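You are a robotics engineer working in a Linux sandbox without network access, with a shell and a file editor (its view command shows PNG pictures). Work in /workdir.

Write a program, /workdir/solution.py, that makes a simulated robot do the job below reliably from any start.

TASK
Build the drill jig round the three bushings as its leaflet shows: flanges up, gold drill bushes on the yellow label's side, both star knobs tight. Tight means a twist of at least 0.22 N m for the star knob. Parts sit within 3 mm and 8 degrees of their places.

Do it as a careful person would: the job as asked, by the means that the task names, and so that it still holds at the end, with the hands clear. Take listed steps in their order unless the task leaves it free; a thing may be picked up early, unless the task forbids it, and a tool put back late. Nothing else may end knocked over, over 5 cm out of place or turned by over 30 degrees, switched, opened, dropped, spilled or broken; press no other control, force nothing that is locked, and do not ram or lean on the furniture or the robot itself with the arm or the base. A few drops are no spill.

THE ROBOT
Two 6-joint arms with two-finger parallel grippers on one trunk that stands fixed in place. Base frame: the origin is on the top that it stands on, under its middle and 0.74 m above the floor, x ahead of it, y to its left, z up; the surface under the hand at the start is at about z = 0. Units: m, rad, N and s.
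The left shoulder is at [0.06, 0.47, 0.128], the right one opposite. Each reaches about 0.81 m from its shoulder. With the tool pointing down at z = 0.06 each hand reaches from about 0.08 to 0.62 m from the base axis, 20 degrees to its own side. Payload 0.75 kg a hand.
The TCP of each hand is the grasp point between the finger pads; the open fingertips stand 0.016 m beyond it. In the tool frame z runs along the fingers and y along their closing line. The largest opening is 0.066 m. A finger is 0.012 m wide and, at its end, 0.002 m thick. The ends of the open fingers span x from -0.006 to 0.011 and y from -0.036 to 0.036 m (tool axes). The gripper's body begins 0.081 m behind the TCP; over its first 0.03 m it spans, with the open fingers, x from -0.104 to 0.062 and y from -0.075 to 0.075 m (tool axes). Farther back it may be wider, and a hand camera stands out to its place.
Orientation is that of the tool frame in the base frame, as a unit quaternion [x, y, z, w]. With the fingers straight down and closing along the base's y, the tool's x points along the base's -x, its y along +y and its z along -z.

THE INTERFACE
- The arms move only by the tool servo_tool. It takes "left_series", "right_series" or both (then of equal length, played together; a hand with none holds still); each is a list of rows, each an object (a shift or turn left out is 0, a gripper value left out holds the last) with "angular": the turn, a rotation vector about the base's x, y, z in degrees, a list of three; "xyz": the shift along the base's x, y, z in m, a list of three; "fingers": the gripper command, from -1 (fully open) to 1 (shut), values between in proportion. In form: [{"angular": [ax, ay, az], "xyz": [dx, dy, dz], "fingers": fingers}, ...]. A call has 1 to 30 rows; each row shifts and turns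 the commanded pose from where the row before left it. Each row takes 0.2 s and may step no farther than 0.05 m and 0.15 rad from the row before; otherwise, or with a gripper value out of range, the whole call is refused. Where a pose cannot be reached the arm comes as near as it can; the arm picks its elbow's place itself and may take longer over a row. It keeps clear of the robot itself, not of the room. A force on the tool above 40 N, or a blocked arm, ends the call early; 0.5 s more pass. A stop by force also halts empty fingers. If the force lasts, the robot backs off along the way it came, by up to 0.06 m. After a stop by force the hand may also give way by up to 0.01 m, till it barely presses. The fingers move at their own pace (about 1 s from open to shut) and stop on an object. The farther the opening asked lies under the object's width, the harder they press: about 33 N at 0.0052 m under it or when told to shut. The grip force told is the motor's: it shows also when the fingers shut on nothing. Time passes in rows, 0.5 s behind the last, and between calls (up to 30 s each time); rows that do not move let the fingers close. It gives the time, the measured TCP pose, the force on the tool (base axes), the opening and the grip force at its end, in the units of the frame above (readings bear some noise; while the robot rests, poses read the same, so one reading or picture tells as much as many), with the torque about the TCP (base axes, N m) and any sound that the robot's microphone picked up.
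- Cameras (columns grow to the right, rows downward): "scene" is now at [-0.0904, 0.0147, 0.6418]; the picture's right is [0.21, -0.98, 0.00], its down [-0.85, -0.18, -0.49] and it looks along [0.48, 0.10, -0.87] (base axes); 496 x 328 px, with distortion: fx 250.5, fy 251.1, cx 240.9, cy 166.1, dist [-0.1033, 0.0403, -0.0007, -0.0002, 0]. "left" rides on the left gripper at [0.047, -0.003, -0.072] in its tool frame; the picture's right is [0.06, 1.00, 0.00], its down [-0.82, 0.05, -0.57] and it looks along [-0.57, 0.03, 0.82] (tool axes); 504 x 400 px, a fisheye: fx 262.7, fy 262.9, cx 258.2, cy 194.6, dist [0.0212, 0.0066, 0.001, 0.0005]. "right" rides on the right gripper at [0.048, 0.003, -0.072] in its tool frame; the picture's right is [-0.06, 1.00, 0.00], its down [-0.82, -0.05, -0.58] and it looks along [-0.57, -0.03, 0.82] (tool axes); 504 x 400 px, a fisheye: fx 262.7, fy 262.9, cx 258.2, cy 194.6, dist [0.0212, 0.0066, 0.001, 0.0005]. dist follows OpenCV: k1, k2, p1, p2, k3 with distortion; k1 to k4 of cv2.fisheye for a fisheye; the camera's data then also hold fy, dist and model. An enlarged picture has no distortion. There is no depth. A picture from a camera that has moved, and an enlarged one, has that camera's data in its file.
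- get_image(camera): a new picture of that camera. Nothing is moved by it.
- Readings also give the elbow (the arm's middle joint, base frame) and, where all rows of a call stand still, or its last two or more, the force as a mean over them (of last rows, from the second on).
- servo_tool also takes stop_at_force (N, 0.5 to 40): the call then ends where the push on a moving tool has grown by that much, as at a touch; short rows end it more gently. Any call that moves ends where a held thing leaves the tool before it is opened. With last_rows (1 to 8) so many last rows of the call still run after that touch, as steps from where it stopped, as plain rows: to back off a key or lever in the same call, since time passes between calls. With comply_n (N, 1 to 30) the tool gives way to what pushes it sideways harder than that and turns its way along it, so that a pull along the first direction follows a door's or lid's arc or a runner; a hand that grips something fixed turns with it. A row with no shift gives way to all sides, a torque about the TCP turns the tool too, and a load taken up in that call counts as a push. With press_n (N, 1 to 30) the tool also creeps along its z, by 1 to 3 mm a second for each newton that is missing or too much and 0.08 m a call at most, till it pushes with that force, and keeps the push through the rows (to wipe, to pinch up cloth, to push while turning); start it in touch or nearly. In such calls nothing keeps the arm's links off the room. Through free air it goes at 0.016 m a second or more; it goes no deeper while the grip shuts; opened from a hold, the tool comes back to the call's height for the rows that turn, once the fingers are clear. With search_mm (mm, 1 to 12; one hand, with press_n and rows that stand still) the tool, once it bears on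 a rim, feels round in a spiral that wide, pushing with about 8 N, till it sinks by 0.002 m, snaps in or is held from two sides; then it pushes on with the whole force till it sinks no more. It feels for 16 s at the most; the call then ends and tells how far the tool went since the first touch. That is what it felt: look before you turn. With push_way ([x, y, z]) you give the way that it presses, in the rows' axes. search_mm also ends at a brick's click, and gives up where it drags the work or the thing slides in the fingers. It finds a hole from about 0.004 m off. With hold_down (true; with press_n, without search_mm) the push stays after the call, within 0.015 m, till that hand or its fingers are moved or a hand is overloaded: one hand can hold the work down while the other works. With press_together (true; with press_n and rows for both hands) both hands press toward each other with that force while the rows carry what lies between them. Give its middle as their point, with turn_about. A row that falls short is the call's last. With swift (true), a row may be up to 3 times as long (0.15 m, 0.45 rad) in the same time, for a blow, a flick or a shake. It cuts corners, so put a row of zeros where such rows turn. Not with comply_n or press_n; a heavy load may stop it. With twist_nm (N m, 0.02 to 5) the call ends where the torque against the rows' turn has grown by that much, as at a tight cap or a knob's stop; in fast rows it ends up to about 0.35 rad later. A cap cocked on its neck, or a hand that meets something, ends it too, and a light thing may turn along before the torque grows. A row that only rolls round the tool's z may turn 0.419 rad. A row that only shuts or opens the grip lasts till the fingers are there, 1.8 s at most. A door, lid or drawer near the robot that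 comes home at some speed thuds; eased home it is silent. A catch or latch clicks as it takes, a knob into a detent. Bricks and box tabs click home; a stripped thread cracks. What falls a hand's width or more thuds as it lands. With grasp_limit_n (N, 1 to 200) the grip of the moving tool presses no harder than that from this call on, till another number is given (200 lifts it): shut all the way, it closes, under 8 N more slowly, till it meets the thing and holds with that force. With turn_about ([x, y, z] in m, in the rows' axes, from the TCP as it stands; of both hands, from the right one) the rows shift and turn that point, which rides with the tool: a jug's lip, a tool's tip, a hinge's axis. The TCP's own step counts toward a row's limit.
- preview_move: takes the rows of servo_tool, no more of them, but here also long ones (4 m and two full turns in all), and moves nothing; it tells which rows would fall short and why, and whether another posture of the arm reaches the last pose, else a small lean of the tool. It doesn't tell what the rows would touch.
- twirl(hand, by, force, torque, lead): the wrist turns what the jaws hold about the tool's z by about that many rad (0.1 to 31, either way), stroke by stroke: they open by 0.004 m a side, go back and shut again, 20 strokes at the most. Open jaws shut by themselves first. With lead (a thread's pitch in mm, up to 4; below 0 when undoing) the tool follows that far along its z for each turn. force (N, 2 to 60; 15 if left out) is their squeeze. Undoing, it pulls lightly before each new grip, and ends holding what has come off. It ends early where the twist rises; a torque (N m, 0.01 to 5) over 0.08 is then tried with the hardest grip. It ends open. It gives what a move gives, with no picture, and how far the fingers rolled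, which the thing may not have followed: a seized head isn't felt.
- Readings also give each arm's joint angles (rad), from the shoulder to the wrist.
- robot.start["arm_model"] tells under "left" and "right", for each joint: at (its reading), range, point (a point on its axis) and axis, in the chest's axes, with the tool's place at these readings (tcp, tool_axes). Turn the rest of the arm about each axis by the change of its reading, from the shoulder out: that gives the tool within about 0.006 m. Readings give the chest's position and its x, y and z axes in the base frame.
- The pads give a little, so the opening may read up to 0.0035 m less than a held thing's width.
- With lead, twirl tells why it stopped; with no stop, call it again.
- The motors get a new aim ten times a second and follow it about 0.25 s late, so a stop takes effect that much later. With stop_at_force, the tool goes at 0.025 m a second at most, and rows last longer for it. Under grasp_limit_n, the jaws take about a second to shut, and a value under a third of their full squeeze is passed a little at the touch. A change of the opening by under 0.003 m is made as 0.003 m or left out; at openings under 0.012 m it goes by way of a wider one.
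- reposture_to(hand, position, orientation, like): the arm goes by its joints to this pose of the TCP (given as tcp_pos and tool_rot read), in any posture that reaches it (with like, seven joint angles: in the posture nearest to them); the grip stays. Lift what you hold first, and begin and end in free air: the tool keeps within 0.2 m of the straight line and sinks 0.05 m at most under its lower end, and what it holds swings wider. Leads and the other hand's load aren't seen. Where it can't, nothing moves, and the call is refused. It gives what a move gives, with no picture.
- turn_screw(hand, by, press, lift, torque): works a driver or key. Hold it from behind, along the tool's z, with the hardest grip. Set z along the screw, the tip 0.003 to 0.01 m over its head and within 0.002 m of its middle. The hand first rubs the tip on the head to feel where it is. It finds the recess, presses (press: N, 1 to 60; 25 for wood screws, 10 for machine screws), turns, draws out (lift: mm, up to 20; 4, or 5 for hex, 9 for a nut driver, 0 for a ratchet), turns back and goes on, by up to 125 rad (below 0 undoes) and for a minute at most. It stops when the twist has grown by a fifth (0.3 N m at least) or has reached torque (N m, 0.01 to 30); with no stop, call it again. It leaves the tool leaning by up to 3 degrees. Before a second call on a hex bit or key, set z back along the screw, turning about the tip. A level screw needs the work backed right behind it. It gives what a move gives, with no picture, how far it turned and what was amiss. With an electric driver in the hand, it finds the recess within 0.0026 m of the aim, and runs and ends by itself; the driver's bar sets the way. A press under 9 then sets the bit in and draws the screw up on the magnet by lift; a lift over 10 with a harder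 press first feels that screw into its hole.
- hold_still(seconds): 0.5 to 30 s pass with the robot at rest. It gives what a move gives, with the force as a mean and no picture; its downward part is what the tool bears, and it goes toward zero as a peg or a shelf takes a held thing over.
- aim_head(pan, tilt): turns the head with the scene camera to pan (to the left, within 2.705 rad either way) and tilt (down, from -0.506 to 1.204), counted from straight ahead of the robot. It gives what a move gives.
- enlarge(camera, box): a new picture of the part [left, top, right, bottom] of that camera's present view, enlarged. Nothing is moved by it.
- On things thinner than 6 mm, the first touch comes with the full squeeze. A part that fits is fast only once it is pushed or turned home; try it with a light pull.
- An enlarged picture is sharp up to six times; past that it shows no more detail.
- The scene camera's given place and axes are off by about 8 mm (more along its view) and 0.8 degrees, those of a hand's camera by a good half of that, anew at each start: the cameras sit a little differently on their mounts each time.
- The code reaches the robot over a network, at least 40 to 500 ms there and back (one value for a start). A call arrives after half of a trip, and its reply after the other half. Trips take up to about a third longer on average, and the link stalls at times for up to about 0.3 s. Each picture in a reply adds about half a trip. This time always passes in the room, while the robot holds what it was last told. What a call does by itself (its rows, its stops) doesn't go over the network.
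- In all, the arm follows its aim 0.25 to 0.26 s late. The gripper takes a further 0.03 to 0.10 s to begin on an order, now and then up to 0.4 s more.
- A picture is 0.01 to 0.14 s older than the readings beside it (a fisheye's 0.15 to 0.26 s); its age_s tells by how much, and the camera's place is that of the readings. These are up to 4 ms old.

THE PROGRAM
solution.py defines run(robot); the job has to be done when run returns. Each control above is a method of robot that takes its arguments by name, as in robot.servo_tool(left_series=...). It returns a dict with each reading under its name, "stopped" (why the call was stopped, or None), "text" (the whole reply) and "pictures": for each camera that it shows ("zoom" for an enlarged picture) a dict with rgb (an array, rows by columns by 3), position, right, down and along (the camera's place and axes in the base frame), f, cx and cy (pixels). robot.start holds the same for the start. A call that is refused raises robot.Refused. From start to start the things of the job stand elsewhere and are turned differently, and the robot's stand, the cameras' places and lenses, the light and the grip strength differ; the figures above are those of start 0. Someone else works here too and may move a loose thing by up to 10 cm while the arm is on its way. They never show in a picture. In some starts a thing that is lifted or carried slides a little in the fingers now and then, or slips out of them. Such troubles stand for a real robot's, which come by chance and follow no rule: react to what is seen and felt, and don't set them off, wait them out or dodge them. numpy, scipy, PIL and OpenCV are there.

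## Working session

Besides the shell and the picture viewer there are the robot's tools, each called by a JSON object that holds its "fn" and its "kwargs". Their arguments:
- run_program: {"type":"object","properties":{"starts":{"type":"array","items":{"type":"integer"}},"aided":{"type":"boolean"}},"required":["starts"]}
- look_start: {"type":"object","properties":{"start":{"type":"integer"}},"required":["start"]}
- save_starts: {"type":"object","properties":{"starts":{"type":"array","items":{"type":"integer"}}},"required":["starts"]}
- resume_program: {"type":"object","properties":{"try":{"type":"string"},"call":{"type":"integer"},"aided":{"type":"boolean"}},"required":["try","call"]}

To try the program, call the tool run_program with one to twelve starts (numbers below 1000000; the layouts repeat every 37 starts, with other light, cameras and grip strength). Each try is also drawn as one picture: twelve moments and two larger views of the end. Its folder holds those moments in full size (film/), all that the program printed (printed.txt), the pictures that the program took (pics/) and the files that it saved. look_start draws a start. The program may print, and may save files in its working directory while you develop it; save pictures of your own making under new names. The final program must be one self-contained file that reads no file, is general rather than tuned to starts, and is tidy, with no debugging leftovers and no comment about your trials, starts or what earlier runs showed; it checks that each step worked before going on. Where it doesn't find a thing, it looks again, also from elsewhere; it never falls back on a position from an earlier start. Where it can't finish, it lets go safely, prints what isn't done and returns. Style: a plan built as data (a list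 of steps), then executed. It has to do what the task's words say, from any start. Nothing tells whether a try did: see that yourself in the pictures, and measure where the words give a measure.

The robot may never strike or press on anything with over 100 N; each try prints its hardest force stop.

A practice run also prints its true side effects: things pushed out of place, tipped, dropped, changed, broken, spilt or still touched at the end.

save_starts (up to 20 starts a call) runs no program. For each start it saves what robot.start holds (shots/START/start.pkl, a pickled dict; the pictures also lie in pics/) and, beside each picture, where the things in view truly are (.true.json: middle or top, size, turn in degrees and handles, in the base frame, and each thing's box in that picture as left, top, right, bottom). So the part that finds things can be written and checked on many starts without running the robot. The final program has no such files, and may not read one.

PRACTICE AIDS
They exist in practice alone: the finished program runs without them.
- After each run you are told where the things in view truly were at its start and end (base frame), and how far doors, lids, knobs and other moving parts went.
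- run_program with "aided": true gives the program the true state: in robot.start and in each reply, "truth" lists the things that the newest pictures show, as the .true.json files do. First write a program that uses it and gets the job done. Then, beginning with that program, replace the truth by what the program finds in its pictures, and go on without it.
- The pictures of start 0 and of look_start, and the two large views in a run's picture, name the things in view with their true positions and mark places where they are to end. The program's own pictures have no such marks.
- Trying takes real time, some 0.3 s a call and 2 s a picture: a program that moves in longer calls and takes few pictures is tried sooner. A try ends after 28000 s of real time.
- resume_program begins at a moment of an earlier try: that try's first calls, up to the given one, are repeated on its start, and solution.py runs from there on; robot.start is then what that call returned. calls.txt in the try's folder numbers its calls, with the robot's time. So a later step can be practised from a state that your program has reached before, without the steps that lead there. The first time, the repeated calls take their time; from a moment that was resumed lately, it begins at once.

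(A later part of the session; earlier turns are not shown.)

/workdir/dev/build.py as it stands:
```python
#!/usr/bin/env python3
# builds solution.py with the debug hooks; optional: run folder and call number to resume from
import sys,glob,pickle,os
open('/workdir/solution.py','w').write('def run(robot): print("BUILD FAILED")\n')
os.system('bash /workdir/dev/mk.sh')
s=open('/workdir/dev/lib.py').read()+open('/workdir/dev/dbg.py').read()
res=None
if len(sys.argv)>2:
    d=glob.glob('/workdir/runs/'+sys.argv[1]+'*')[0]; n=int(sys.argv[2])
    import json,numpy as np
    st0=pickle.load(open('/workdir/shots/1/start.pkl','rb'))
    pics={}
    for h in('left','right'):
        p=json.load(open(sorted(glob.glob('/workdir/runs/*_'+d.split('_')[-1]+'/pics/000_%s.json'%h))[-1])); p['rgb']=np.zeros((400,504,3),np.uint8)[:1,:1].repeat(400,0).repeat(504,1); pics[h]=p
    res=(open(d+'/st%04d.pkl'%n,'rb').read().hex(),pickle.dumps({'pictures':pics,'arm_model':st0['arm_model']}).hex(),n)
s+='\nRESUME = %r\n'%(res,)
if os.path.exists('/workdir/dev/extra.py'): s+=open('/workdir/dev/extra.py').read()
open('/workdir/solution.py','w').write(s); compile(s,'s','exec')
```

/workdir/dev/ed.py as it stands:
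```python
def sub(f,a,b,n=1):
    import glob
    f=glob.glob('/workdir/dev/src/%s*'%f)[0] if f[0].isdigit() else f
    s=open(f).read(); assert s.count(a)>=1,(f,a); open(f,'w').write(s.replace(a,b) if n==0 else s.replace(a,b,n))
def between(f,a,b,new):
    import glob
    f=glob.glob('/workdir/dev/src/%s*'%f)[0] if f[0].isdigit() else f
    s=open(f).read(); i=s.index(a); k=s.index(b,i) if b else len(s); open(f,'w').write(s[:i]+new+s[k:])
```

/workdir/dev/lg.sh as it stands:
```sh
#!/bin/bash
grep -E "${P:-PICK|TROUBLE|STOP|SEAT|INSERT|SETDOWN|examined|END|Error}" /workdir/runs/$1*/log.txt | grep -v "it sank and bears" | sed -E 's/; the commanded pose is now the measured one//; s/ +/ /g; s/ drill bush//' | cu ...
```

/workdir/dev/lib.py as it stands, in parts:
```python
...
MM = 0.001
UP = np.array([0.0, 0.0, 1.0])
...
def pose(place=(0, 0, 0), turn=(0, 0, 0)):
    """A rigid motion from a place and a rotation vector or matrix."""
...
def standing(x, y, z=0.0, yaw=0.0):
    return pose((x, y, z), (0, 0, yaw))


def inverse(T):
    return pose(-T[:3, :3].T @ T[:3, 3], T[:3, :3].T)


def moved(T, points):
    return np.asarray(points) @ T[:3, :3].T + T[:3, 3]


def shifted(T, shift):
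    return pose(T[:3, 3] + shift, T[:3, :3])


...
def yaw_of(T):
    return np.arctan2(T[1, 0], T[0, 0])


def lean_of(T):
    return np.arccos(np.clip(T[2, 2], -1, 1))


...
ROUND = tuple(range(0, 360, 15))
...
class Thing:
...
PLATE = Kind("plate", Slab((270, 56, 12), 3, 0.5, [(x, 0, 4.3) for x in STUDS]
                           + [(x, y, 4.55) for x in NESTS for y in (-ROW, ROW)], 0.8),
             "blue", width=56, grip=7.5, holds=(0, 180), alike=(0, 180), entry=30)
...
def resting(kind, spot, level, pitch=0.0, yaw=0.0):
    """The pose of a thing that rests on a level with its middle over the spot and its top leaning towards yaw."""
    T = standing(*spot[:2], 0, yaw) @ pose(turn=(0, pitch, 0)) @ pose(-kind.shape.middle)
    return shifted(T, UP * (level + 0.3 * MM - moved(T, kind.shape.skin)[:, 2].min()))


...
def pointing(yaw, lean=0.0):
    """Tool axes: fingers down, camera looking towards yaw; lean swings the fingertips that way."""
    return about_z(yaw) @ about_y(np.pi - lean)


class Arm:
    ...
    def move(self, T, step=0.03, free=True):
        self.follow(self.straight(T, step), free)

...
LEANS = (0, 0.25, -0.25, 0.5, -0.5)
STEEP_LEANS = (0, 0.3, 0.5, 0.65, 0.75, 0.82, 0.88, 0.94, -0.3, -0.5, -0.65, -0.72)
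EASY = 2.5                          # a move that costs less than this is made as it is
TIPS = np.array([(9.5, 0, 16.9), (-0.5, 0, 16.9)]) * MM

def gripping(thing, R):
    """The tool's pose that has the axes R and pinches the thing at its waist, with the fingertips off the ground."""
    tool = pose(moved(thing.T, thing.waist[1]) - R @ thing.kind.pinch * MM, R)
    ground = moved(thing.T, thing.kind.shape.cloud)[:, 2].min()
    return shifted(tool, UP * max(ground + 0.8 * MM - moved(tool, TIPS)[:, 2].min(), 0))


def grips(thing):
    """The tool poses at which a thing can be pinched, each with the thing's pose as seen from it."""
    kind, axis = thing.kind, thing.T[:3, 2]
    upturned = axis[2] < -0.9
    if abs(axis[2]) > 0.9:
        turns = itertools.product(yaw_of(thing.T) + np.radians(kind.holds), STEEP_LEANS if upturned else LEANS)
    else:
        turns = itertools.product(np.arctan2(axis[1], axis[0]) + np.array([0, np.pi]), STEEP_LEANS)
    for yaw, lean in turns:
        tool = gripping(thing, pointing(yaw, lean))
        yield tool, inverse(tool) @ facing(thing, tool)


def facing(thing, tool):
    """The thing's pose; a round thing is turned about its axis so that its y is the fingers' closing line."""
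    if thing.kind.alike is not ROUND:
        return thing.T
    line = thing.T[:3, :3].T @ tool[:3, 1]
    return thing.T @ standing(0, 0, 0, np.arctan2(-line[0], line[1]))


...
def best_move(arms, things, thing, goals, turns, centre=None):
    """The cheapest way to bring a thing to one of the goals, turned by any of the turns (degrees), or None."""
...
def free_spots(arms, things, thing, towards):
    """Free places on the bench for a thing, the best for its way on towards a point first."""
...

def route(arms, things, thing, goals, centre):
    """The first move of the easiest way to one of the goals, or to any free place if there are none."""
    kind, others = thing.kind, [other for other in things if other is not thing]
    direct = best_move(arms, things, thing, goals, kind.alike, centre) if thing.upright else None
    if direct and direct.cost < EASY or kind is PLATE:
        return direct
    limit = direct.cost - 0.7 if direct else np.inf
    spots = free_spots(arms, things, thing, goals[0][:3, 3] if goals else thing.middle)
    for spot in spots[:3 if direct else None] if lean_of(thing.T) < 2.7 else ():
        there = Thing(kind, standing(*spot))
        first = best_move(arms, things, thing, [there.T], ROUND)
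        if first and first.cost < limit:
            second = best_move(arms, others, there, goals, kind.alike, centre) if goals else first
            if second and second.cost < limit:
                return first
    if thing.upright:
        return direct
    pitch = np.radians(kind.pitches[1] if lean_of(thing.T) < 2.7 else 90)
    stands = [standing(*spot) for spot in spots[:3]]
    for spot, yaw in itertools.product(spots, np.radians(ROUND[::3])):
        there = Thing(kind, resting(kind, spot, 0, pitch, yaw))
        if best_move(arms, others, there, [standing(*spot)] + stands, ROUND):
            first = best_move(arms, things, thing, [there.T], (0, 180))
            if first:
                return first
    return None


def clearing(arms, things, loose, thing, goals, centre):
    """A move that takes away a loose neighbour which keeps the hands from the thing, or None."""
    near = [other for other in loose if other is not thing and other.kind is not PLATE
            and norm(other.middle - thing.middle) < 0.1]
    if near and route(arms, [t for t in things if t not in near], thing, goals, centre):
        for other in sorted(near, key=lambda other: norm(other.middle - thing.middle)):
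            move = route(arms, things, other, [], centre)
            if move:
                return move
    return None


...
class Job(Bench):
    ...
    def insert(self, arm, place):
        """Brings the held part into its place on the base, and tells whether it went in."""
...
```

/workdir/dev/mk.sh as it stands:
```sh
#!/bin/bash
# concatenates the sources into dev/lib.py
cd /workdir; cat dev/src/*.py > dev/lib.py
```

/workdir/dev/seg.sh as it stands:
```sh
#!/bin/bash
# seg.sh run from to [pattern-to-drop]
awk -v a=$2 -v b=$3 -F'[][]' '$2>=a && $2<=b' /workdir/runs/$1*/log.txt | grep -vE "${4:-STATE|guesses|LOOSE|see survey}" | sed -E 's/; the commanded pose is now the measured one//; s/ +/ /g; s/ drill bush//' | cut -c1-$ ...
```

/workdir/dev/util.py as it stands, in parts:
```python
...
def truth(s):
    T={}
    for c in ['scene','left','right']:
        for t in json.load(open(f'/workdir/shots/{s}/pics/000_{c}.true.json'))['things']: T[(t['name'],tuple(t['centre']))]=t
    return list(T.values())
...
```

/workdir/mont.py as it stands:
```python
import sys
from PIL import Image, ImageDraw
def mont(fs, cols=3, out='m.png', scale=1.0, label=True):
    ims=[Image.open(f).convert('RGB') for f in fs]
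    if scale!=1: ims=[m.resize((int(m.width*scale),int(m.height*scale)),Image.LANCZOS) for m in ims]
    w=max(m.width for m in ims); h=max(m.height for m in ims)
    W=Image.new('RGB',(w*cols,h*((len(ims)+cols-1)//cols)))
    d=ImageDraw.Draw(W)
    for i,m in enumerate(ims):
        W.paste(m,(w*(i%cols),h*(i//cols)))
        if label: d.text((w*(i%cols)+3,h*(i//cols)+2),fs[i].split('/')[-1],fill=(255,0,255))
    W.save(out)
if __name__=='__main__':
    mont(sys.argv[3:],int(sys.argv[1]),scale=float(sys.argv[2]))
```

```bash
cd /workdir/dev; cat > e.py <<'E'
from ed import *
between('50','def gripping','def facing','''def gripping(thing, R):
    """The tool's pose that has the axes R and pinches the thing at its waist, with the fingertips off the ground."""
    width, waist = thing.waist
    tool = pose(moved(thing.T, waist) - R @ thing.kind.pinch * MM, R)
    tips = np.vstack([TIPS + (0, side * (width / 2 + 4) * MM, 0) for side in (-1, 1)])
    ground = moved(thing.T, thing.kind.shape.cloud)[:, 2].min()
    return shifted(tool, UP * max(ground + 0.8 * MM - moved(tool, tips)[:, 2].min(), 0))


def grips(thing):
    """The tool poses at which a thing can be pinched, each with the thing's pose as seen from it."""
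    kind, axis = thing.kind, thing.T[:3, 2]
    if abs(axis[2]) > 0.9:
        yaws, rolls = yaw_of(thing.T) + np.radians(kind.holds), ()
    else:
        yaws, rolls = np.arctan2(axis[1], axis[0]) + np.array([0, np.pi]), ROLLS * (kind.alike is ROUND)
    for yaw, lean, roll in [*itertools.product(yaws, LEANS if axis[2] > 0.9 else STEEP_LEANS, [0]),
                            *itertools.product(yaws, LEANS, rolls)]:
        tool = gripping(thing, pose(turn=roll * axis)[:3, :3] @ pointing(yaw, lean))
        yield tool, inverse(tool) @ facing(thing, tool)


''')
sub('50','''EASY = 2.5 ''','''ROLLS = (-0.4, -0.2, 0.2, 0.4)      # of the hand about a round thing that lies on its side
EASY = 2.5 ''')
between('50','def route','def clearing','''def route(arms, things, thing, goals, centre):
    """The first move of the easiest way to one of the goals, or to any free place if there are none."""
    kind, others = thing.kind, [other for other in things if other is not thing]
    direct = best_move(arms, things, thing, goals, kind.alike, centre) if thing.upright else None
    if direct and direct.cost < EASY or kind is PLATE:
        return direct
    limit = direct.cost - 0.7 if direct else np.inf
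    spots = free_spots(arms, things, thing, goals[0][:3, 3] if goals else thing.middle)
    firsts = [best_move(arms, things, thing, [standing(*spot)], ROUND)
              for spot in spots[:3 if direct else None] if lean_of(thing.T) < 2.7]
    firsts = [first for first in firsts if first and first.cost < limit]
    for k in np.argsort([first.cost + 0.2 * k for k, first in enumerate(firsts)]):
        there = Thing(kind, firsts[k].goal)
        second = best_move(arms, others, there, goals, kind.alike, centre) if goals else firsts[k]
        if second and second.cost < limit:
            return firsts[k]
    return direct if thing.upright else laying(arms, things, thing, spots)


def laying(arms, things, thing, spots):
    """A move that lays a fallen or upturned thing on its side where it can then be stood up best, or None."""
    kind, others = thing.kind, [other for other in things if other is not thing]
    pitch = np.radians(kind.pitches[1] if lean_of(thing.T) < 2.7 else 90)
    for some in (spots[:3], spots[3:]):
        seconds = [best_move(arms, others, Thing(kind, resting(kind, spot, 0, pitch, yaw)),
                             [standing(*spot), standing(*spots[0])], ROUND)
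                   for spot, yaw in itertools.product(some, np.radians(ROUND[::3]))]
        for second in sorted(filter(None, seconds), key=lambda move: move.cost):
            first = best_move(arms, things, thing, [second.thing.T], (0, 180))
            if first:
                return first
    return None


''')
E
python3 e.py && bash mk.sh && (time python3 p2.py SPIGOT 103 20 > a.txt 2>&1 &) ; time python3 p1.py 1 6 12; sleep 120; cat a.txt; python3 - <<'E'
import sys; sys.path.insert(0,'/workdir/dev')
from util import *
for s in range(20):
    o=[]
    for t in truth(s):
        c=np.array(t['centre']); r=min(np.hypot(c[0]-.06,c[1]-y) for y in(-.47,.47))
        if r<.2 and 'leaf' not in t['name']: o.append('%s r%.0f z%.0f'%(t['name'][-12:],r*1e3,c[2]*1e3))
    print(s,o)
E
```

```text
1 19 [('bushi', np.float64(0.53)), ('black', np.float64(0.54))] 155s rSP0.9 lSP0.3 rSP2.2(90 0.24>0.02)v rSP7.4(103 -0.72>1.08)v lSP0.4 lBU0.3 lBU0.4 lBU0.5 lPI1.4 lPI1.0 lPL0.5 lWA0.8 lWA0.6 rST0.2 rST0.5v lST0.2 lGO0.7 rGO0.8 rGO2.1 rBL0.4 rBL0.9 rBL1.1v lBL5.0(90 -0.65>0.92)v lBL0.3
6 18 [('bushi', np.float64(0.49)), ('black', np.float64(0.54)), ('spigo', np.float64(0.53))] 35s rSP0.9 lSP0.7 rSP2.0 lBU0.3 lBU0.4 lBU4.2(180 -0.65>0.92)v lBU4.0(90 -0.65>0.92)v lBU0.5 lPI0.5 rPI1.8 lPL0.5 lWA0.3 lWA0.5v rWA0.3 rST0.2 rST1.3v lST0.2 rGO1.5 rGO1.4 no gold drill bush was found
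12 19 [('gold ', np.float64(0.54))] 111s rSP0.9 lSP0.3 rSP2.1 lBU0.4 lBU0.6 lBU1.1 lPI0.5 lPI0.1v rPI0.7 lGO0.1v lPL0.6 lWA3.7(0 -0.25>-0.25)v lWA0.4 lWA0.8v rWA0.7 rST0.6 rST0.5v lST0.2 lGO0.3 rGO0.7 rGO0.2v rGO4.8(90 0.88>-0.69)v lGO0.5 rBL1.2 rBL2.0 lBL0.3
   2 5 [  70. -327.] 37s no spigot can be reached
spigot 103 bad 1 of 20 set-downs [ 0  3 16]
0 []
1 []
2 ['d drill bush r194 z11']
3 ['lled bushing r165 z13', 'lled bushing r151 z13']
4 []
5 ['lled bushing r168 z13', 'ating spigot r179 z22']
6 []
7 ['pacer pillar r186 z18']
8 ['ating spigot r130 z22', 'lled bushing r181 z13', 'd drill bush r198 z11', 'lled bushing r180 z13']
9 ['d drill bush r140 z11']
10 ['pacer pillar r173 z18']
11 ['ating spigot r150 z22', 'k drill bush r163 z11', 'otted washer r153 z5']
12 ['ating spigot r182 z22']
13 ['lled bushing r181 z13']
14 []
15 ['ating spigot r183 z22']
16 ['lled bushing r153 z13', 'ating spigot r172 z22']
17 ['d drill bush r129 z11', 'ating spigot r149 z22', 'd drill bush r171 z11', 'lled bushing r175 z13', 'd drill bush r143 z11']
18 []
19 ['ating spigot r176 z22', 'd drill bush r157 z11']
real	5m2.267s
user	5m0.996s
sys	0m0.167s

real	6m36.985s
user	6m34.272s
sys	0m0.202s
```

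```bash
cd /workdir/dev; ls extra.py 2>/dev/null; python3 build.py; tail -2 /workdir/solution.py
```

```text
RESUME = None
```

{"fn": "run_program", "kwargs": {"starts": [3,8,9,12,17,11]}}

```text
start 3: the program ran to its end; ended at 1752 s after 909 calls; force stops 0; side effects: none; picture: runs/035_start3/film.png
truly, at the start (base frame, m): jig base middle [0.285, 0.08, 0.045], turned -90.0 degrees; locating spigot middle [0.446, -0.217, 0.022], turned 118.0 degrees; undrilled bushing middle [0.202, 0.385, 0.013], turned 127.0 degrees; gold drill bush middle [0.112, -0.017, 0.011], turned -91.0 degrees; black drill bush middle [0.179, 0.0, 0.011], turned -18.0 degrees; locating spigot middle [0.426, 0.037, 0.022], turned 66.0 degrees; undrilled bushing middle [0.285, 0.341, 0.013], turned -127.0 degrees; gold drill bush middle [0.243, -0.087, 0.011], turned -34.0 degrees; black drill bush middle [0.139, -0.132, 0.011], turned 18.0 degrees; locating spigot middle [0.211, -0.334, 0.022], turned 44.0 degrees; undrilled bushing middle [0.211, 0.464, 0.013], turned -17.0 degrees; gold drill bush middle [0.161, 0.063, 0.023], turned 169.0 degrees; black drill bush middle [0.152, -0.223, 0.011], turned -149.0 degrees; bush plate middle [0.166, 0.179, 0.006], turned -105.0 degrees; spacer pillar middle [0.4, 0.309, 0.018], turned -161.0 degrees; slotted washer middle [0.378, 0.245, 0.005], turned 176.0 degrees
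truly, at the end (base frame, m): jig base middle [0.285, 0.08, 0.045], turned -90.0 degrees; gold drill bush middle [0.267, 0.142, 0.072], turned -85.0 degrees; black drill bush middle [0.303, 0.142, 0.072], turned 27.0 degrees; gold drill bush middle [0.267, 0.08, 0.072], turned -34.0 degrees; black drill bush middle [0.303, 0.018, 0.072], turned 109.0 degrees; undrilled bushing middle [0.285, 0.08, 0.047], turned -60.0 degrees; gold drill bush middle [0.267, 0.018, 0.072], turned 89.0 degrees; black drill bush middle [0.303, 0.08, 0.072], turned 107.0 degrees; bush plate middle [0.285, 0.08, 0.066], turned -90.0 degrees; slotted washer middle [0.285, 0.194, 0.077], turned -91.0 degrees; spacer pillar middle [0.285, -0.035, 0.042], turned 137.0 degrees; slotted washer middle [0.285, -0.036, 0.077], turned -91.0 degrees; star knob middle [0.285, 0.195, 0.094], turned 93.0 degrees; star knob middle [0.285, -0.035, 0.094], turned 30.0 degrees; vee block middle [0.58, 0.52, 0.023], turned -80.0 degrees; bush block middle [0.26, -0.173, 0.011], turned -96.0 degrees
Trying again: the fingers missed the spigot.
Trying again: the left arm was stopped in row 5 (left hand): the held thing left the tool; the commanded pose is now the measured one.
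Trying again: the right arm was stopped in row 11 (right hand): the arm was blocked (upper arm on something outside); the commanded pose is now the measured one.
Trying again: the gold drill bush is not where it was.
Trying again: no gold drill bush can be reached.
Trying again: no gold drill bush can be reached.
fitted 19 tight 2 real 2584 s

start 8: the program ran to its end; ended at 1392 s after 756 calls; force stops 0; side effects: none; picture: runs/035_start8/film.png
truly, at the start (base frame, m): jig base middle [0.285, 0.03, 0.045], turned -90.0 degrees; locating spigot middle [0.073, -0.341, 0.022], turned 88.0 degrees; undrilled bushing middle [0.241, 0.483, 0.013], turned 167.0 degrees; gold drill bush middle [0.094, -0.159, 0.011], turned -58.0 degrees; black drill bush middle [0.101, 0.081, 0.007], turned 120.0 degrees; locating spigot middle [0.357, 0.045, 0.022], turned 100.0 degrees; undrilled bushing middle [0.376, 0.363, 0.013], turned 33.0 degrees; gold drill bush middle [0.237, -0.381, 0.011], turned -70.0 degrees; black drill bush middle [0.367, -0.335, 0.011], turned 160.0 degrees; locating spigot middle [0.368, -0.154, 0.022], turned 157.0 degrees; undrilled bushing middle [-0.001, 0.301, 0.013], turned -13.0 degrees; gold drill bush middle [0.421, -0.059, 0.011], turned -32.0 degrees; black drill bush middle [0.132, -0.269, 0.011], turned 36.0 degrees; bush plate middle [0.152, 0.026, 0.006], turned -103.0 degrees; spacer pillar middle [0.046, 0.184, 0.018], turned 60.0 degrees; slotted washer middle [0.392, 0.264, 0.005], turned -7.0 degrees
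truly, at the end (base frame, m): jig base middle [0.285, 0.03, 0.045], turned -90.0 degrees; gold drill bush middle [0.267, -0.031, 0.072], turned -90.0 degrees; black drill bush middle [0.303, 0.093, 0.072], turned -177.0 degrees; gold drill bush middle [0.267, 0.031, 0.072], turned -85.0 degrees; black drill bush middle [0.303, 0.031, 0.072], turned -110.0 degrees; gold drill bush middle [0.267, 0.093, 0.072], turned -32.0 degrees; black drill bush middle [0.303, -0.031, 0.072], turned 96.0 degrees; bush plate middle [0.285, 0.031, 0.066], turned -90.0 degrees; spacer pillar middle [0.285, -0.085, 0.042], turned -136.0 degrees; slotted washer middle [0.285, 0.145, 0.077], turned -90.0 degrees; slotted washer middle [0.286, -0.085, 0.077], turned -91.0 degrees; star knob middle [0.285, -0.085, 0.094], turned 151.0 degrees; star knob middle [0.285, 0.145, 0.094], turned -89.0 degrees; bush block middle [0.245, -0.25, 0.011], turned -90.0 degrees; vee block middle [0.58, 0.47, 0.023], turned -80.0 degrees; vee block middle [0.595, 0.555, 0.023], turned -97.0 degrees
Trying again: the fingers missed the spigot.
fitted 19 tight 2 real 2153 s

start 9: the program ran to its end; ended at 951 s after 614 calls; force stops 0; side effects: none; picture: runs/035_start9/film.png
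truly, at the start (base frame, m): jig base middle [0.407, -0.148, 0.045], turned -97.0 degrees; locating spigot middle [0.164, -0.178, 0.022], turned 15.0 degrees; undrilled bushing middle [0.383, 0.212, 0.013], turned 112.0 degrees; gold drill bush middle [0.49, -0.463, 0.011], turned 133.0 degrees; black drill bush middle [0.279, -0.141, 0.011], turned 89.0 degrees; locating spigot middle [0.498, -0.335, 0.022], turned -41.0 degrees; undrilled bushing middle [0.212, 0.105, 0.013], turned 36.0 degrees; gold drill bush middle [0.139, -0.354, 0.011], turned 56.0 degrees; black drill bush middle [0.364, -0.489, 0.011], turned 84.0 degrees; locating spigot middle [0.453, -0.391, 0.022], turned -29.0 degrees; undrilled bushing middle [0.197, 0.319, 0.013], turned 13.0 degrees; gold drill bush middle [0.375, -0.537, 0.011], turned -35.0 degrees; black drill bush middle [0.166, -0.235, 0.007], turned 80.0 degrees; bush plate middle [0.225, -0.12, 0.006], turned -90.0 degrees; spacer pillar middle [0.289, -0.032, 0.018], turned -7.0 degrees; slotted washer middle [0.145, 0.02, 0.005], turned -164.0 degrees
truly, at the end (base frame, m): jig base middle [0.407, -0.148, 0.045], turned -97.0 degrees; gold drill bush middle [0.49, -0.463, 0.011], turned 133.0 degrees; black drill bush middle [0.279, -0.141, 0.011], turned 89.0 degrees; gold drill bush middle [0.139, -0.354, 0.011], turned 56.0 degrees; black drill bush middle [0.364, -0.489, 0.011], turned 84.0 degrees; gold drill bush middle [0.375, -0.537, 0.011], turned -35.0 degrees; black drill bush middle [0.166, -0.235, 0.007], turned 80.0 degrees; bush plate middle [0.407, -0.148, 0.067], turned -97.0 degrees; spacer pillar middle [0.393, -0.262, 0.042], turned 3.0 degrees; slotted washer middle [0.393, -0.262, 0.077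], turned -98.0 degrees; slotted washer middle [0.422, -0.035, 0.077], turned -96.0 degrees; star knob middle [0.32, -0.582, 0.013], turned 152.0 degrees; star knob middle [0.393, -0.262, 0.101], turned 113.0 degrees; bush block middle [0.295, -0.4, 0.011], turned -90.0 degrees; vee block middle [0.645, 0.405, 0.023], turned -97.0 degrees; jig leaflet middle [0.639, -0.196, 0.133], turned -91.0 degrees
Trying again: the fingers missed the bushing.
Trying again: no star knob can be reached.
Trying again: the star knob is not where it was.
Trying again: no star knob can be reached.
Trying again: no star knob can be reached.
Trying again: no star knob can be reached.
Trying again: no star knob can be reached.
Trying again: no star knob can be reached.
Trying again: no star knob can be reached.
Trying again: no star knob can be reached.
Trying again: no star knob can be reached.
Trying again: no star knob can be reached.
Trying again: no star knob can be reached.
Not done: fit star knob (1 of 2).
Not done: tighten star knob (2 of 2).
Not done: fit gold drill bush (3 of 3).
Not done: fit black drill bush (3 of 3).
fitted 12 tight 0 real 1509 s

start 12: the program ran to its end; ended at 1600 s after 779 calls; force stops 0; side effects: none; picture: runs/035_start12/film.png
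truly, at the start (base frame, m): jig base middle [0.394, 0.047, 0.045], turned -71.0 degrees; locating spigot middle [0.192, -0.111, 0.022], turned 95.0 degrees; undrilled bushing middle [0.065, 0.131, 0.013], turned 101.0 degrees; gold drill bush middle [0.462, -0.214, 0.011], turned -13.0 degrees; black drill bush middle [0.188, 0.053, 0.011], turned -128.0 degrees; locating spigot middle [0.198, -0.352, 0.022], turned -22.0 degrees; undrilled bushing middle [0.178, 0.215, 0.013], turned -157.0 degrees; gold drill bush middle [0.25, 0.105, 0.023], turned 35.0 degrees; black drill bush middle [0.395, -0.333, 0.011], turned -29.0 degrees; locating spigot middle [0.136, -0.042, 0.022], turned -88.0 degrees; undrilled bushing middle [0.315, 0.34, 0.013], turned -103.0 degrees; gold drill bush middle [0.401, -0.173, 0.007], turned -90.0 degrees; black drill bush middle [0.289, -0.3, 0.011], turned -10.0 degrees; bush plate middle [0.26, 0.074, 0.006], turned -91.0 degrees; spacer pillar middle [0.48, 0.292, 0.018], turned -125.0 degrees; slotted washer middle [0.177, 0.078, 0.005], turned 106.0 degrees
truly, at the end (base frame, m): jig base middle [0.393, 0.047, 0.045], turned -72.0 degrees; locating spigot middle [0.413, -0.012, 0.032], turned 85.0 degrees; undrilled bushing middle [0.393, 0.047, 0.047], turned 104.0 degrees; gold drill bush middle [0.396, -0.018, 0.072], turned 36.0 degrees; black drill bush middle [0.39, 0.111, 0.072], turned -111.0 degrees; locating spigot middle [0.393, 0.047, 0.032], turned 133.0 degrees; undrilled bushing middle [0.373, 0.106, 0.047], turned -153.0 degrees; gold drill bush middle [0.357, 0.1, 0.072], turned 41.0 degrees; black drill bush middle [0.41, 0.052, 0.072], turned 109.0 degrees; locating spigot middle [0.373, 0.106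, 0.032], turned -69.0 degrees; undrilled bushing middle [0.413, -0.013, 0.047], turned -145.0 degrees; gold drill bush middle [0.376, 0.04, 0.072], turned 175.0 degrees; black drill bush middle [0.43, -0.006, 0.072], turned -7.0 degrees; bush plate middle [0.393, 0.046, 0.066], turned -72.0 degrees; spacer pillar middle [0.43, -0.062, 0.042], turned 172.0 degrees; slotted washer middle [0.43, -0.062, 0.077], turned -73.0 degrees
Trying again: the pillar is not where it was.
fitted 19 tight 2 real 2403 s

start 17: the program ran to its end; ended at 1142 s after 561 calls; force stops 0; side effects: none; picture: runs/035_start17/film.png
truly, at the start (base frame, m): jig base middle [0.342, -0.148, 0.045], turned 94.0 degrees; locating spigot middle [0.197, -0.271, 0.022], turned 9.0 degrees; undrilled bushing middle [0.368, 0.082, 0.013], turned 54.0 degrees; gold drill bush middle [0.188, -0.454, 0.011], turned -114.0 degrees; black drill bush middle [0.486, -0.192, 0.011], turned 56.0 degrees; locating spigot middle [0.199, -0.523, 0.022], turned -144.0 degrees; undrilled bushing middle [0.446, -0.029, 0.013], turned 124.0 degrees; gold drill bush middle [0.154, -0.327, 0.011], turned -139.0 degrees; black drill bush middle [0.199, -0.105, 0.023], turned 133.0 degrees; locating spigot middle [0.43, -0.15, 0.022], turned -13.0 degrees; undrilled bushing middle [0.054, 0.295, 0.013], turned -146.0 degrees; gold drill bush middle [0.189, -0.408, 0.011], turned 42.0 degrees; black drill bush middle [0.41, -0.393, 0.011], turned -149.0 degrees; bush plate middle [0.177, -0.099, 0.006], turned -80.0 degrees; spacer pillar middle [0.385, 0.152, 0.018], turned 163.0 degrees; slotted washer middle [0.217, 0.079, 0.005], turned -59.0 degrees
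truly, at the end (base frame, m): jig base middle [0.342, -0.148, 0.045], turned 94.0 degrees; gold drill bush middle [0.188, -0.454, 0.011], turned -114.0 degrees; black drill bush middle [0.486, -0.192, 0.011], turned 56.0 degrees; gold drill bush middle [0.154, -0.327, 0.011], turned -139.0 degrees; black drill bush middle [0.1, -0.198, 0.011], turned 148.0 degrees; gold drill bush middle [0.189, -0.408, 0.011], turned 42.0 degrees; black drill bush middle [0.41, -0.393, 0.011], turned -149.0 degrees; bush plate middle [0.342, -0.148, 0.067], turned -86.0 degrees; slotted washer middle [0.35, -0.263, 0.077], turned 93.0 degrees; spacer pillar middle [0.35, -0.262, 0.042], turned -159.0 degrees; slotted washer middle [0.334, -0.033, 0.077], turned 93.0 degrees; star knob middle [0.35, -0.263, 0.101], turned -175.0 degrees; star knob middle [0.481, -0.408, 0.013], turned 130.0 degrees; bush block middle [0.295, -0.4, 0.011], turned -90.0 degrees; vee block middle [0.645, 0.405, 0.023], turned -97.0 degrees; vee block middle [0.63, 0.32, 0.023], turned -80.0 degrees
Trying again: the right arm was stopped in row 6 (right hand): the held thing left the tool; the commanded pose is now the measured one.
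Trying again: no star knob can be reached.
Trying again: the star knob is not where it was.
Trying again: no star knob can be reached.
Trying again: no star knob can be reached.
Trying again: no star knob can be reached.
Trying again: no star knob can be reached.
Trying again: no star knob can be reached.
Trying again: no star knob can be reached.
Trying again: no star knob can be reached.
Trying again: no star knob can be reached.
Trying again: no star knob can be reached.
Trying again: no star knob can be reached.
Not done: fit star knob (1 of 2).
Not done: tighten star knob (2 of 2).
Not done: fit gold drill bush (3 of 3).
Not done: fit black drill bush (3 of 3).
fitted 12 tight 0 real 2418 s

start 11: the program ran to its end; ended at 3009 s after 1302 calls; force stops 0; side effects: none; picture: runs/035_start11/film.png
truly, at the start (base frame, m): jig base middle [0.366, -0.055, 0.045], turned 74.0 degrees; locating spigot middle [0.101, -0.326, 0.022], turned -3.0 degrees; undrilled bushing middle [0.371, 0.191, 0.013], turned -157.0 degrees; gold drill bush middle [0.212, -0.22, 0.011], turned 65.0 degrees; black drill bush middle [0.137, -0.034, 0.011], turned 33.0 degrees; locating spigot middle [0.556, -0.331, 0.022], turned -132.0 degrees; undrilled bushing middle [0.166, 0.283, 0.013], turned 34.0 degrees; gold drill bush middle [0.187, -0.186, 0.011], turned -30.0 degrees; black drill bush middle [0.243, 0.027, 0.011], turned 37.0 degrees; locating spigot middle [0.061, -0.252, 0.022], turned 178.0 degrees; undrilled bushing middle [0.269, 0.294, 0.013], turned 113.0 degrees; gold drill bush middle [0.194, -0.112, 0.019], turned 16.0 degrees; black drill bush middle [0.219, -0.432, 0.011], turned 9.0 degrees; bush plate middle [0.204, -0.01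, 0.006], turned -94.0 degrees; spacer pillar middle [0.283, 0.202, 0.018], turned 167.0 degrees; slotted washer middle [0.155, 0.35, 0.005], turned -16.0 degrees
truly, at the end (base frame, m): jig base middle [0.366, -0.055, 0.045], turned 74.0 degrees; gold drill bush middle [0.212, -0.22, 0.011], turned 65.0 degrees; black drill bush middle [0.137, -0.034, 0.011], turned 33.0 degrees; undrilled bushing middle [0.384, 0.004, 0.047], turned 33.0 degrees; gold drill bush middle [0.187, -0.186, 0.011], turned -30.0 degrees; black drill bush middle [0.243, 0.027, 0.011], turned 37.0 degrees; gold drill bush middle [0.542, -0.299, 0.007], turned 152.0 degrees; black drill bush middle [0.219, -0.432, 0.011], turned 9.0 degrees; bush plate middle [0.366, -0.055, 0.067], turned -106.0 degrees; slotted washer middle [0.334, -0.165, 0.077], turned 73.0 degrees; spacer pillar middle [0.334, -0.165, 0.042], turned -113.0 degrees; slotted washer middle [0.397, 0.055, 0.077], turned 72.0 degrees; star knob middle [0.334, -0.165, 0.094], turned 73.0 degrees; star knob middle [0.398, 0.055, 0.099], turned 169.0 degrees; bush block middle [0.295, -0.3, 0.011], turned -90.0 degrees; vee block middle [0.63, 0.42, 0.023], turned -80.0 degrees
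Trying again: the fingers missed the pillar.
Trying again: the right arm was stopped in row 4 (right hand): the held thing left the tool; the commanded pose is now the measured one.
Trying again: the right arm was stopped in row 6 (right hand): the held thing left the tool; the commanded pose is now the measured one.
Trying again: the fingers missed the star knob.
Trying again: the star knob is not on its stud.
Trying again: the star knob is not where it was.
Trying again: no star knob was found.
Trying again: the star knob is not on its stud.
Trying again: no star knob was found.
Trying again: no star knob was found.
Trying again: no star knob was found.
Trying again: no star knob was found.
Trying again: no star knob was found.
Trying again: no star knob was found.
Trying again: no star knob was found.
Trying again: no star knob was found.
Not done: fit star knob (1 of 2).
Not done: tighten star knob (1 of 2).
Not done: fit gold drill bush (3 of 3).
Not done: fit black drill bush (3 of 3).
fitted 12 tight 1 real 3503 s
```

```bash
cd /workdir/dev; P="PICK|TROUBLE|STOP|SEAT|examined" N=400 ./lg.sh 035_start9 | grep -A12 "PICK.*star" | head -24; P="PICK|TROUBLE|STOP|SEAT|examined" N=400 ./lg.sh 035_start17 | grep -A12 "PICK.*star" | head -24; P="PICK|TROUBLE|STOP|SEAT|TIGHTEN" N=400 ./lg.sh 035_start11 | grep -A30 "PICK.*star" | head -44
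```

```text
[389] PICK t=650 right star knob at [ 53. -284. 13.] pitch 0 lean 0.25 yaw 50 -> [ 100. -160. 0.] cost 0.48 open 53
[393] examined star knob [ 53. -279. 12.] 0 0.82 -> 0.74
[406] PICK t=680 right star knob at [ 100. -160. 13.] pitch 0 lean 0.00 yaw 30 -> [ 386. -264. 81.] cost 0.16 open 53
[410] examined star knob [ 100. -160. 11.] 0 0.82 -> 0.80
[431] SEAT star knob 0.79 [0.54 0.01 5.14] -0.0
[431] TROUBLE no star knob can be reached
[446] examined black [ 357. -491. 14.] 0 0.82 -> 0.86
[446] PICK t=749 right star knob at [ 319. -589. 16.] pitch 64 lean 0.00 yaw -57 -> [160. -92. 11.] cost 1.55 open 53
[451] examined star knob [ 320. -606. 8.] 64 0.53 -> 0.00
[451] TROUBLE the star knob is not where it was
[469] examined black [ 357. -491. 14.] 0 0.82 -> 0.85
[470] examined star knob [ 315. -583. 16.] 0 0.78 -> 0.71
[471] examined black [ 363. -297. 78.] 180 0.36 -> 0.00
[472] examined black [ 353. -299. 79.] 0 0.30 -> 0.00
[472] TROUBLE no star knob can be reached
[486] examined black [ 357. -491. 12.] 0 0.84 -> 0.84
[487] examined star knob [ 314. -583. 16.] 0 0.78 -> 0.73
[487] TROUBLE no star knob can be reached
[501] examined black [ 357. -491. 13.] 0 0.85 -> 0.83
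[502] examined star knob [ 314. -582. 16.] 0 0.78 -> 0.73
[341] PICK t=586 right star knob at [ 525. -390. 13.] pitch 0 lean 0.00 yaw 168 -> [ 348. -262. 81.] cost 0.17 open 53
[345] examined star knob [ 525. -391. 13.] 0 0.71 -> 0.94
[366] SEAT star knob 0.86 [-0.78 0.34 5.31] 1.0
[366] PICK t=628 right star knob at [ 441. -480. 13.] pitch 0 lean 0.00 yaw -101 -> [333. -34. 81.] cost 0.44 open 53
[371] examined star knob [ 441. -482. 14.] 0 0.68 -> 0.87
[377] servo_tool STOP: stopped in row 6 (right hand): the held thing left the tool []
[377] TROUBLE the right arm was stopped in row 6 (right hand): the held thing left the tool
[391] TROUBLE no star knob can be reached
[402] PICK t=690 right star knob at [ 469. -398. 13.] pitch 0 lean 0.00 yaw 161 -> [333. -34. 81.] cost 0.36 open 53
[406] examined star knob [ 475. -405. 11.] 0 0.57 -> 0.37
[406] TROUBLE the star knob is not where it was
[423] examined star knob [ 478. -406. 17.] 180 0.76 -> 0.80
[423] TROUBLE no star knob can be reached
[438] examined star knob [ 479. -407. 18.] 180 0.75 -> 0.83
[438] TROUBLE no star knob can be reached
[453] examined star knob [ 479. -406. 18.] 180 0.76 -> 0.83
[453] TROUBLE no star knob can be reached
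[468] examined star knob [ 479. -405. 18.] 180 0.76 -> 0.80
[468] TROUBLE no star knob can be reached
[483] examined star knob [ 478. -406. 17.] 180 0.76 -> 0.81
[483] TROUBLE no star knob can be reached
[447] PICK t=822 right star knob at [ 421. -254. 13.] pitch 0 lean 0.00 yaw -119 -> [ 330. -166. 81.] cost 0.12 open 53
[471] SEAT star knob 0.75 [-0.34 0.19 6.62] 0.2
[471] PICK t=866 right star knob at [ 550. -239. 13.] pitch 0 lean -0.50 yaw 100 -> [160. 40. 0.] cost 1.59 open 53
[488] PICK t=900 left star knob at [160. 43. 13.] pitch 0 lean 0.00 yaw 60 -> [395. 55. 81.] cost 0.19 open 53
[514] SEAT star knob 0.74 [-0.74 0.65 6.46] 0.6
[514] TIGHTEN
[520] SEAT star knob 0.73 [-1.19 0.26 6.24] 0.1
[555] servo_tool STOP: stopped in row 4 (right hand): the torque grew by the amount asked []
[567] SEAT star knob 0.77 [-0.89 0.4 -0.08] 30.0
[567] TIGHTEN
[572] SEAT star knob 0.73 [-0.07 -0.29 7.56] -0.1
[586] TROUBLE the fingers missed the star knob
[609] TIGHTEN
[614] SEAT star knob 0.35 [ 1.49 -0.64 6.6 ] 0.7
[614] TROUBLE the star knob is not on its stud
[670] PICK t=1313 left star knob at [476. 63. 13.] pitch 0 lean 0.50 yaw 80 -> [440. 160. 0.] cost 3.34 open 46
[676] TROUBLE the star knob is not where it was
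[738] SEAT star knob 0.26 [ 1.08 -0.71 8.05] 9.6
[738] TROUBLE no star knob was found
[799] SEAT star knob 0.79 [-0.48 -0.18 4.38] 5.4
[799] TIGHTEN
[803] SEAT star knob 0.31 [1.23 0.86 8.85] 9.8
[803] TROUBLE the star knob is not on its stud
[864] SEAT star knob 0.27 [ 0.94 -1.03 7.03] 9.0
[864] TROUBLE no star knob was found
[926] SEAT star knob 0.29 [ 1.11 -0.9 8.8 ] 0.3
[926] TROUBLE no star knob was found
[988] SEAT star knob 0.29 [ 1.1 -0.73 6.59] 0.6
[988] TROUBLE no star knob was found
[1050] SEAT star knob 0.27 [ 0.76 -0.68 7.66] 9.8
[1050] TROUBLE no star knob was found
[1112] SEAT star knob 0.30 [-0.88 -0.66 7.54] 0.8
[1112] TROUBLE no star knob was found
[1174] SEAT star knob 0.30 [ 0.66 -0.32 6.92] 8.8
[1174] TROUBLE no star knob was found
[1236] SEAT star knob 0.33 [-0.96 -0.45 4.07] 8.1
[1236] TROUBLE no star knob was found
[1298] SEAT star knob 0.30 [-0.58 0.52 4.33] 0.8
[1298] TROUBLE no star knob was found
```

```bash
cd /workdir/dev; n=$(grep "TROUBLE.*blocked" /workdir/runs/035_start3/log.txt | head -1 | tr -d '[' | cut -d']' -f1); ./seg.sh 035_start3 $((n-14)) $((n+3)) "STATE|LOOSE|see " | cut -c1-220;  P="PICK|TROUBLE|STOP|SEAT|examined" N=400 ./lg.sh 035_start3 | grep -A22 "gold.*is not" | head -30
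```

```text
[299] guesses [ 0.48 -0.15 0.01] 
[301] guesses [ 0.28 -0.15 0.01] 
[303] guesses [ 0.08 -0.15 0.01] pilla [137. 36. 11.] 90 0.36
[304] examined pillar [137. 33. 4.] 90 0.36 -> 0.45
[307] guesses [ 0.48 -0.45 0.01] pilla [ 341. -580. 11.] 90 0.31
[308] examined pillar [ 341. -583. 8.] 90 0.31 -> 0.00
[310] guesses [ 0.28 -0.45 0.01] 
[313] servo_tool STOP: stopped in row 11 (right hand): the arm was blocked (upper arm on something outside) ['the right upper arm leant on something, up to 44 N', 'hardes
[313] TROUBLE the right arm was stopped in row 11 (right hand): the arm was blocked (upper arm on something outside)
[313] q [ 0.39 -1.11 2.19 -0.14 1.76 -2.7 ] wanted [ 0.33 -1.11 2.19 -0.11 1.75 -2.83] err [ 0.99 -0.47 0.19 16.48 -1.17 -76.47]
[314] servo_tool STOP: None ['the right upper arm leant on something, up to 36 N', 'hardest press of base, trunk or arm so far: 44 N']
[314] spread 66.0 -> 65.5 0.0
[315] servo_tool STOP: None ['hardest press of base, trunk or arm so far: 44 N']
[315] spread 66.0 -> 65.9 0.2
[316] reposture_to STOP: None ['hardest press of base, trunk or arm so far: 44 N']
[673] TROUBLE the gold is not where it was
[674] servo_tool STOP: None ['hardest press of base, trunk or arm so far: 44 N']
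[675] servo_tool STOP: None ['hardest press of base, trunk or arm so far: 44 N']
[676] servo_tool STOP: None ['hardest press of base, trunk or arm so far: 44 N']
[677] servo_tool STOP: None ['hardest press of base, trunk or arm so far: 44 N']
[678] servo_tool STOP: None ['hardest press of base, trunk or arm so far: 44 N']
[688] servo_tool STOP: None ['hardest press of base, trunk or arm so far: 44 N']
[690] servo_tool STOP: None ['hardest press of base, trunk or arm so far: 44 N']
[692] examined gold [109. -14. 11.] 0 0.73 -> 0.79
[692] PICK t=1296 left gold at [109. -14. 11.] pitch 0 lean 0.00 yaw 90 -> [262. 146. 61.] cost 0.32 open 31
[693] servo_tool STOP: None ['hardest press of base, trunk or arm so far: 44 N']
[694] servo_tool STOP: None ['hardest press of base, trunk or arm so far: 44 N']
[695] servo_tool STOP: None ['hardest press of base, trunk or arm so far: 44 N']
[696] examined gold [110. -15. 9.] 0 0.79 -> 0.66
[697] servo_tool STOP: None ['hardest press of base, trunk or arm so far: 44 N']
[698] servo_tool STOP: None ['hardest press of base, trunk or arm so far: 44 N']
[699] servo_tool STOP: None ['hardest press of base, trunk or arm so far: 44 N']
[700] servo_tool STOP: None ['hardest press of base, trunk or arm so far: 44 N']
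[701] servo_tool STOP: None ['hardest press of base, trunk or arm so far: 44 N']
[702] servo_tool STOP: None ['hardest press of base, trunk or arm so far: 44 N']
[705] servo_tool STOP: None ['hardest press of base, trunk or arm so far: 44 N']
[707] servo_tool STOP: None ['hardest press of base, trunk or arm so far: 44 N']
[708] servo_tool STOP: None ['hardest press of base, trunk or arm so far: 44 N']
```

```bash
cd /workdir/dev; ./seg.sh 035_start11 567 587 "STATE|LOOSE" | cut -c1-150; cd /workdir/runs/035_start11;  python3 /workdir/mont.py 4 0.6 o0571.jpg o0572.jpg o0613.jpg o0614.jpg o0737.jpg o0738.jpg o0799.jpg o0803.jpg; mv m.png /workdir/m.png
```

```text
[567] see sight_seat sup 0.77 n 375 d [-0.63 -0.74 -4.08] [ 0.02 -0.02 -0.03]
[567] SEAT star knob 0.77 [-0.89 0.4 -0.08] 30.0
[567] TIGHTEN
[568] spread 56.0 -> 56.0 0.0
[571] see sight_seat sup 0.77 n 670 d [-0.26 0.05 0.86] [-0.15 0.43 0.1 ]
[572] see sight_seat sup 0.73 n 382 d [ 0.32 -0.13 3.55] [ 0.07 -0.07 -30.08]
[572] SEAT star knob 0.73 [-0.07 -0.29 7.56] -0.1
[573] move z 116.9 err [0.72 0.84 1.82] [-2.02 1.16 0.41] F [ 2. -2. 3.]
[574] spread 0.0 -> 35.8 25.3
[575] twist 4.19 roll 2.03 Tz 0.03 w 35.8 at [113.58 0.63 114.83] tilt [-1.03 -0.27] yaw -59.0 F [ 1. -3. 9.]
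[576] spread 49.0 -> 49.0 0.1
[577] move z 116.0 err [ -2.61 -1.82 -13.76] [ 0.69 0.96 -0.45] F [ 4. -7. 2.]
[578] spread 0.0 -> 33.6 24.9
[579] twist 4.19 roll 1.98 Tz 0.03 w 33.3 at [114.17 -1.14 101.2 ] tilt [ 1.89 -0.52] yaw -57.3 F [ 6. -7. 5.]
[580] spread 49.0 -> 49.3 0.1
[581] move z 115.2 err [ 1.63 0.75 13.02] [-1.34 -0.51 0.68] F [ 1. -1. 2.]
[582] spread 0.0 -> 35.8 24.6
[583] twist 4.19 roll 1.95 Tz 0.09 w 35.8 at [113.29 0.91 124.38] tilt [ 0.25 -1.64] yaw -55.2 F [ 2. -6. 12.]
[584] spread 49.0 -> 49.0 0.1
[585] move z 114.4 err [ -0.62 0.87 -16.04] [ 1.33 1.07 -0.3 ] F [ 6. -7. 2.]
[586] spread 0.0 -> 32.6 25.4
[586] TROUBLE the fingers missed the star knob
[587] spread 44.6 -> 44.8 0.0
```

View /workdir/m.png

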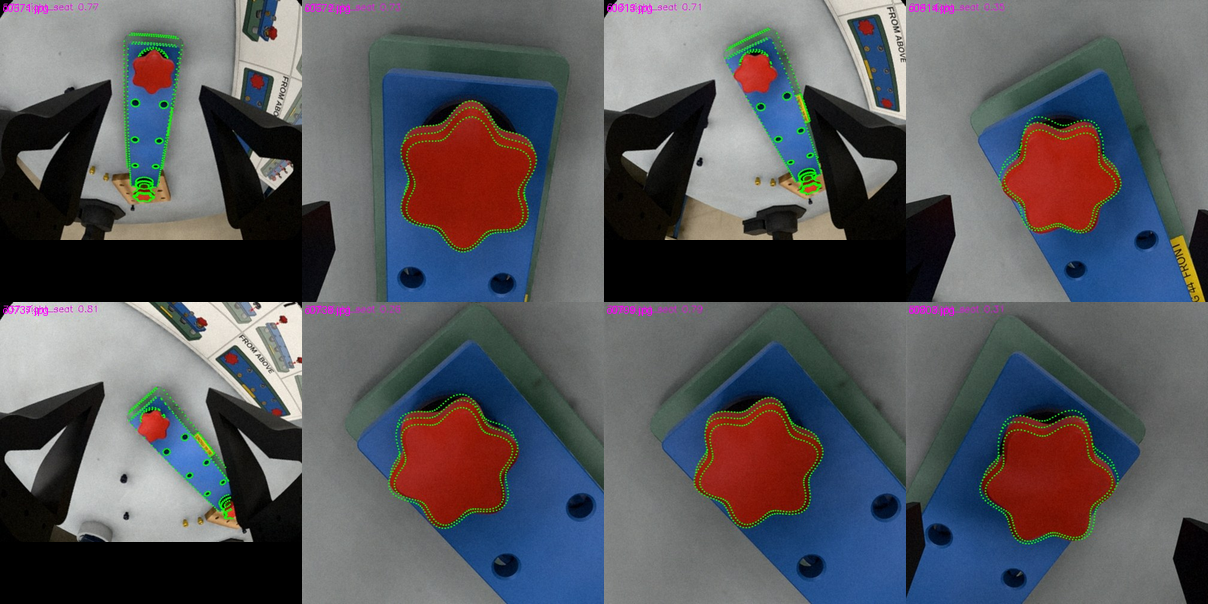

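```bash
cd /workdir/runs/035_start11; ls | grep -v "^o0\|^o1\|^st" ; grep -E "^ *(573|575|577|581|585) " calls.txt | cut -c1-300; cd /workdir/runs; for r in 035_start3 035_start8 035_start12 033_start0 033_start7 030_start4 030_start6 035_start11; do awk '/TIGHTEN/{t=1} /PICK/{t=0} t&&/move z 11[0-9]/{gsub(/[][]/," "); printf "%s ", $8}' $r/log.txt; echo; done
```

```text
calls.txt
film
film.png
log.txt
looks.pkl
pics
printed.txt
solution.py
573 1095.9 s servo_tool
575 1100.2 s servo_tool
577 1105.2 s servo_tool
581 1114.4 s servo_tool
585 1124.1 s servo_tool
-0.57 0.57 -1.4 0.84 0.07 -0.17 0.36 -0.62 -0.08 1.58 -1.85 -0.51 2.34 -0.22 0.4 0.8 -0.99 -0.47 
2.01 0.01 0.06 -0.7 1.01 0.16 -0.72 -1.56 1.39 0.81 1.5 -1.29 0.12 -0.13 -0. 0.47 0.03 -1.7 
2.38 -0.55 0.09 1.56 -1.42 1.38 -1.33 0.46 2.91 0.54 2.42 -1.92 -0.66 1.04 -0.96 1.06 
1.03 0.72 -0.02 -0.29 0.28 -1.04 0.86 -0.39 0.1 2.58 0.25 -2.23 -0.21 2.9 -1.1 1.14 -0.8 
0.65 0.59 0.28 -0.77 0.42 0.57 0.23 -0.83 2.24 0.08 -0.28 -0.38 1.17 0.88 -1.11 
0.9 0.86 -2.04 1.16 0.49 -0.03 -0.31 0.67 -1. 0.42 1.99 0.05 1.14 -1.92 0.62 -0.02 
0.42 1.3 -0.76 -0.12 0.7 0.59 -1.27 -0.3 2.67 1.68 -0.57 -0.47 -0.19 -0.12 -1.13 1.09 
0.65 0.77 -0.31 0.43 -0.67 0.24 0.19 -0.21 1.82 -13.76 13.02 -16.04 
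```

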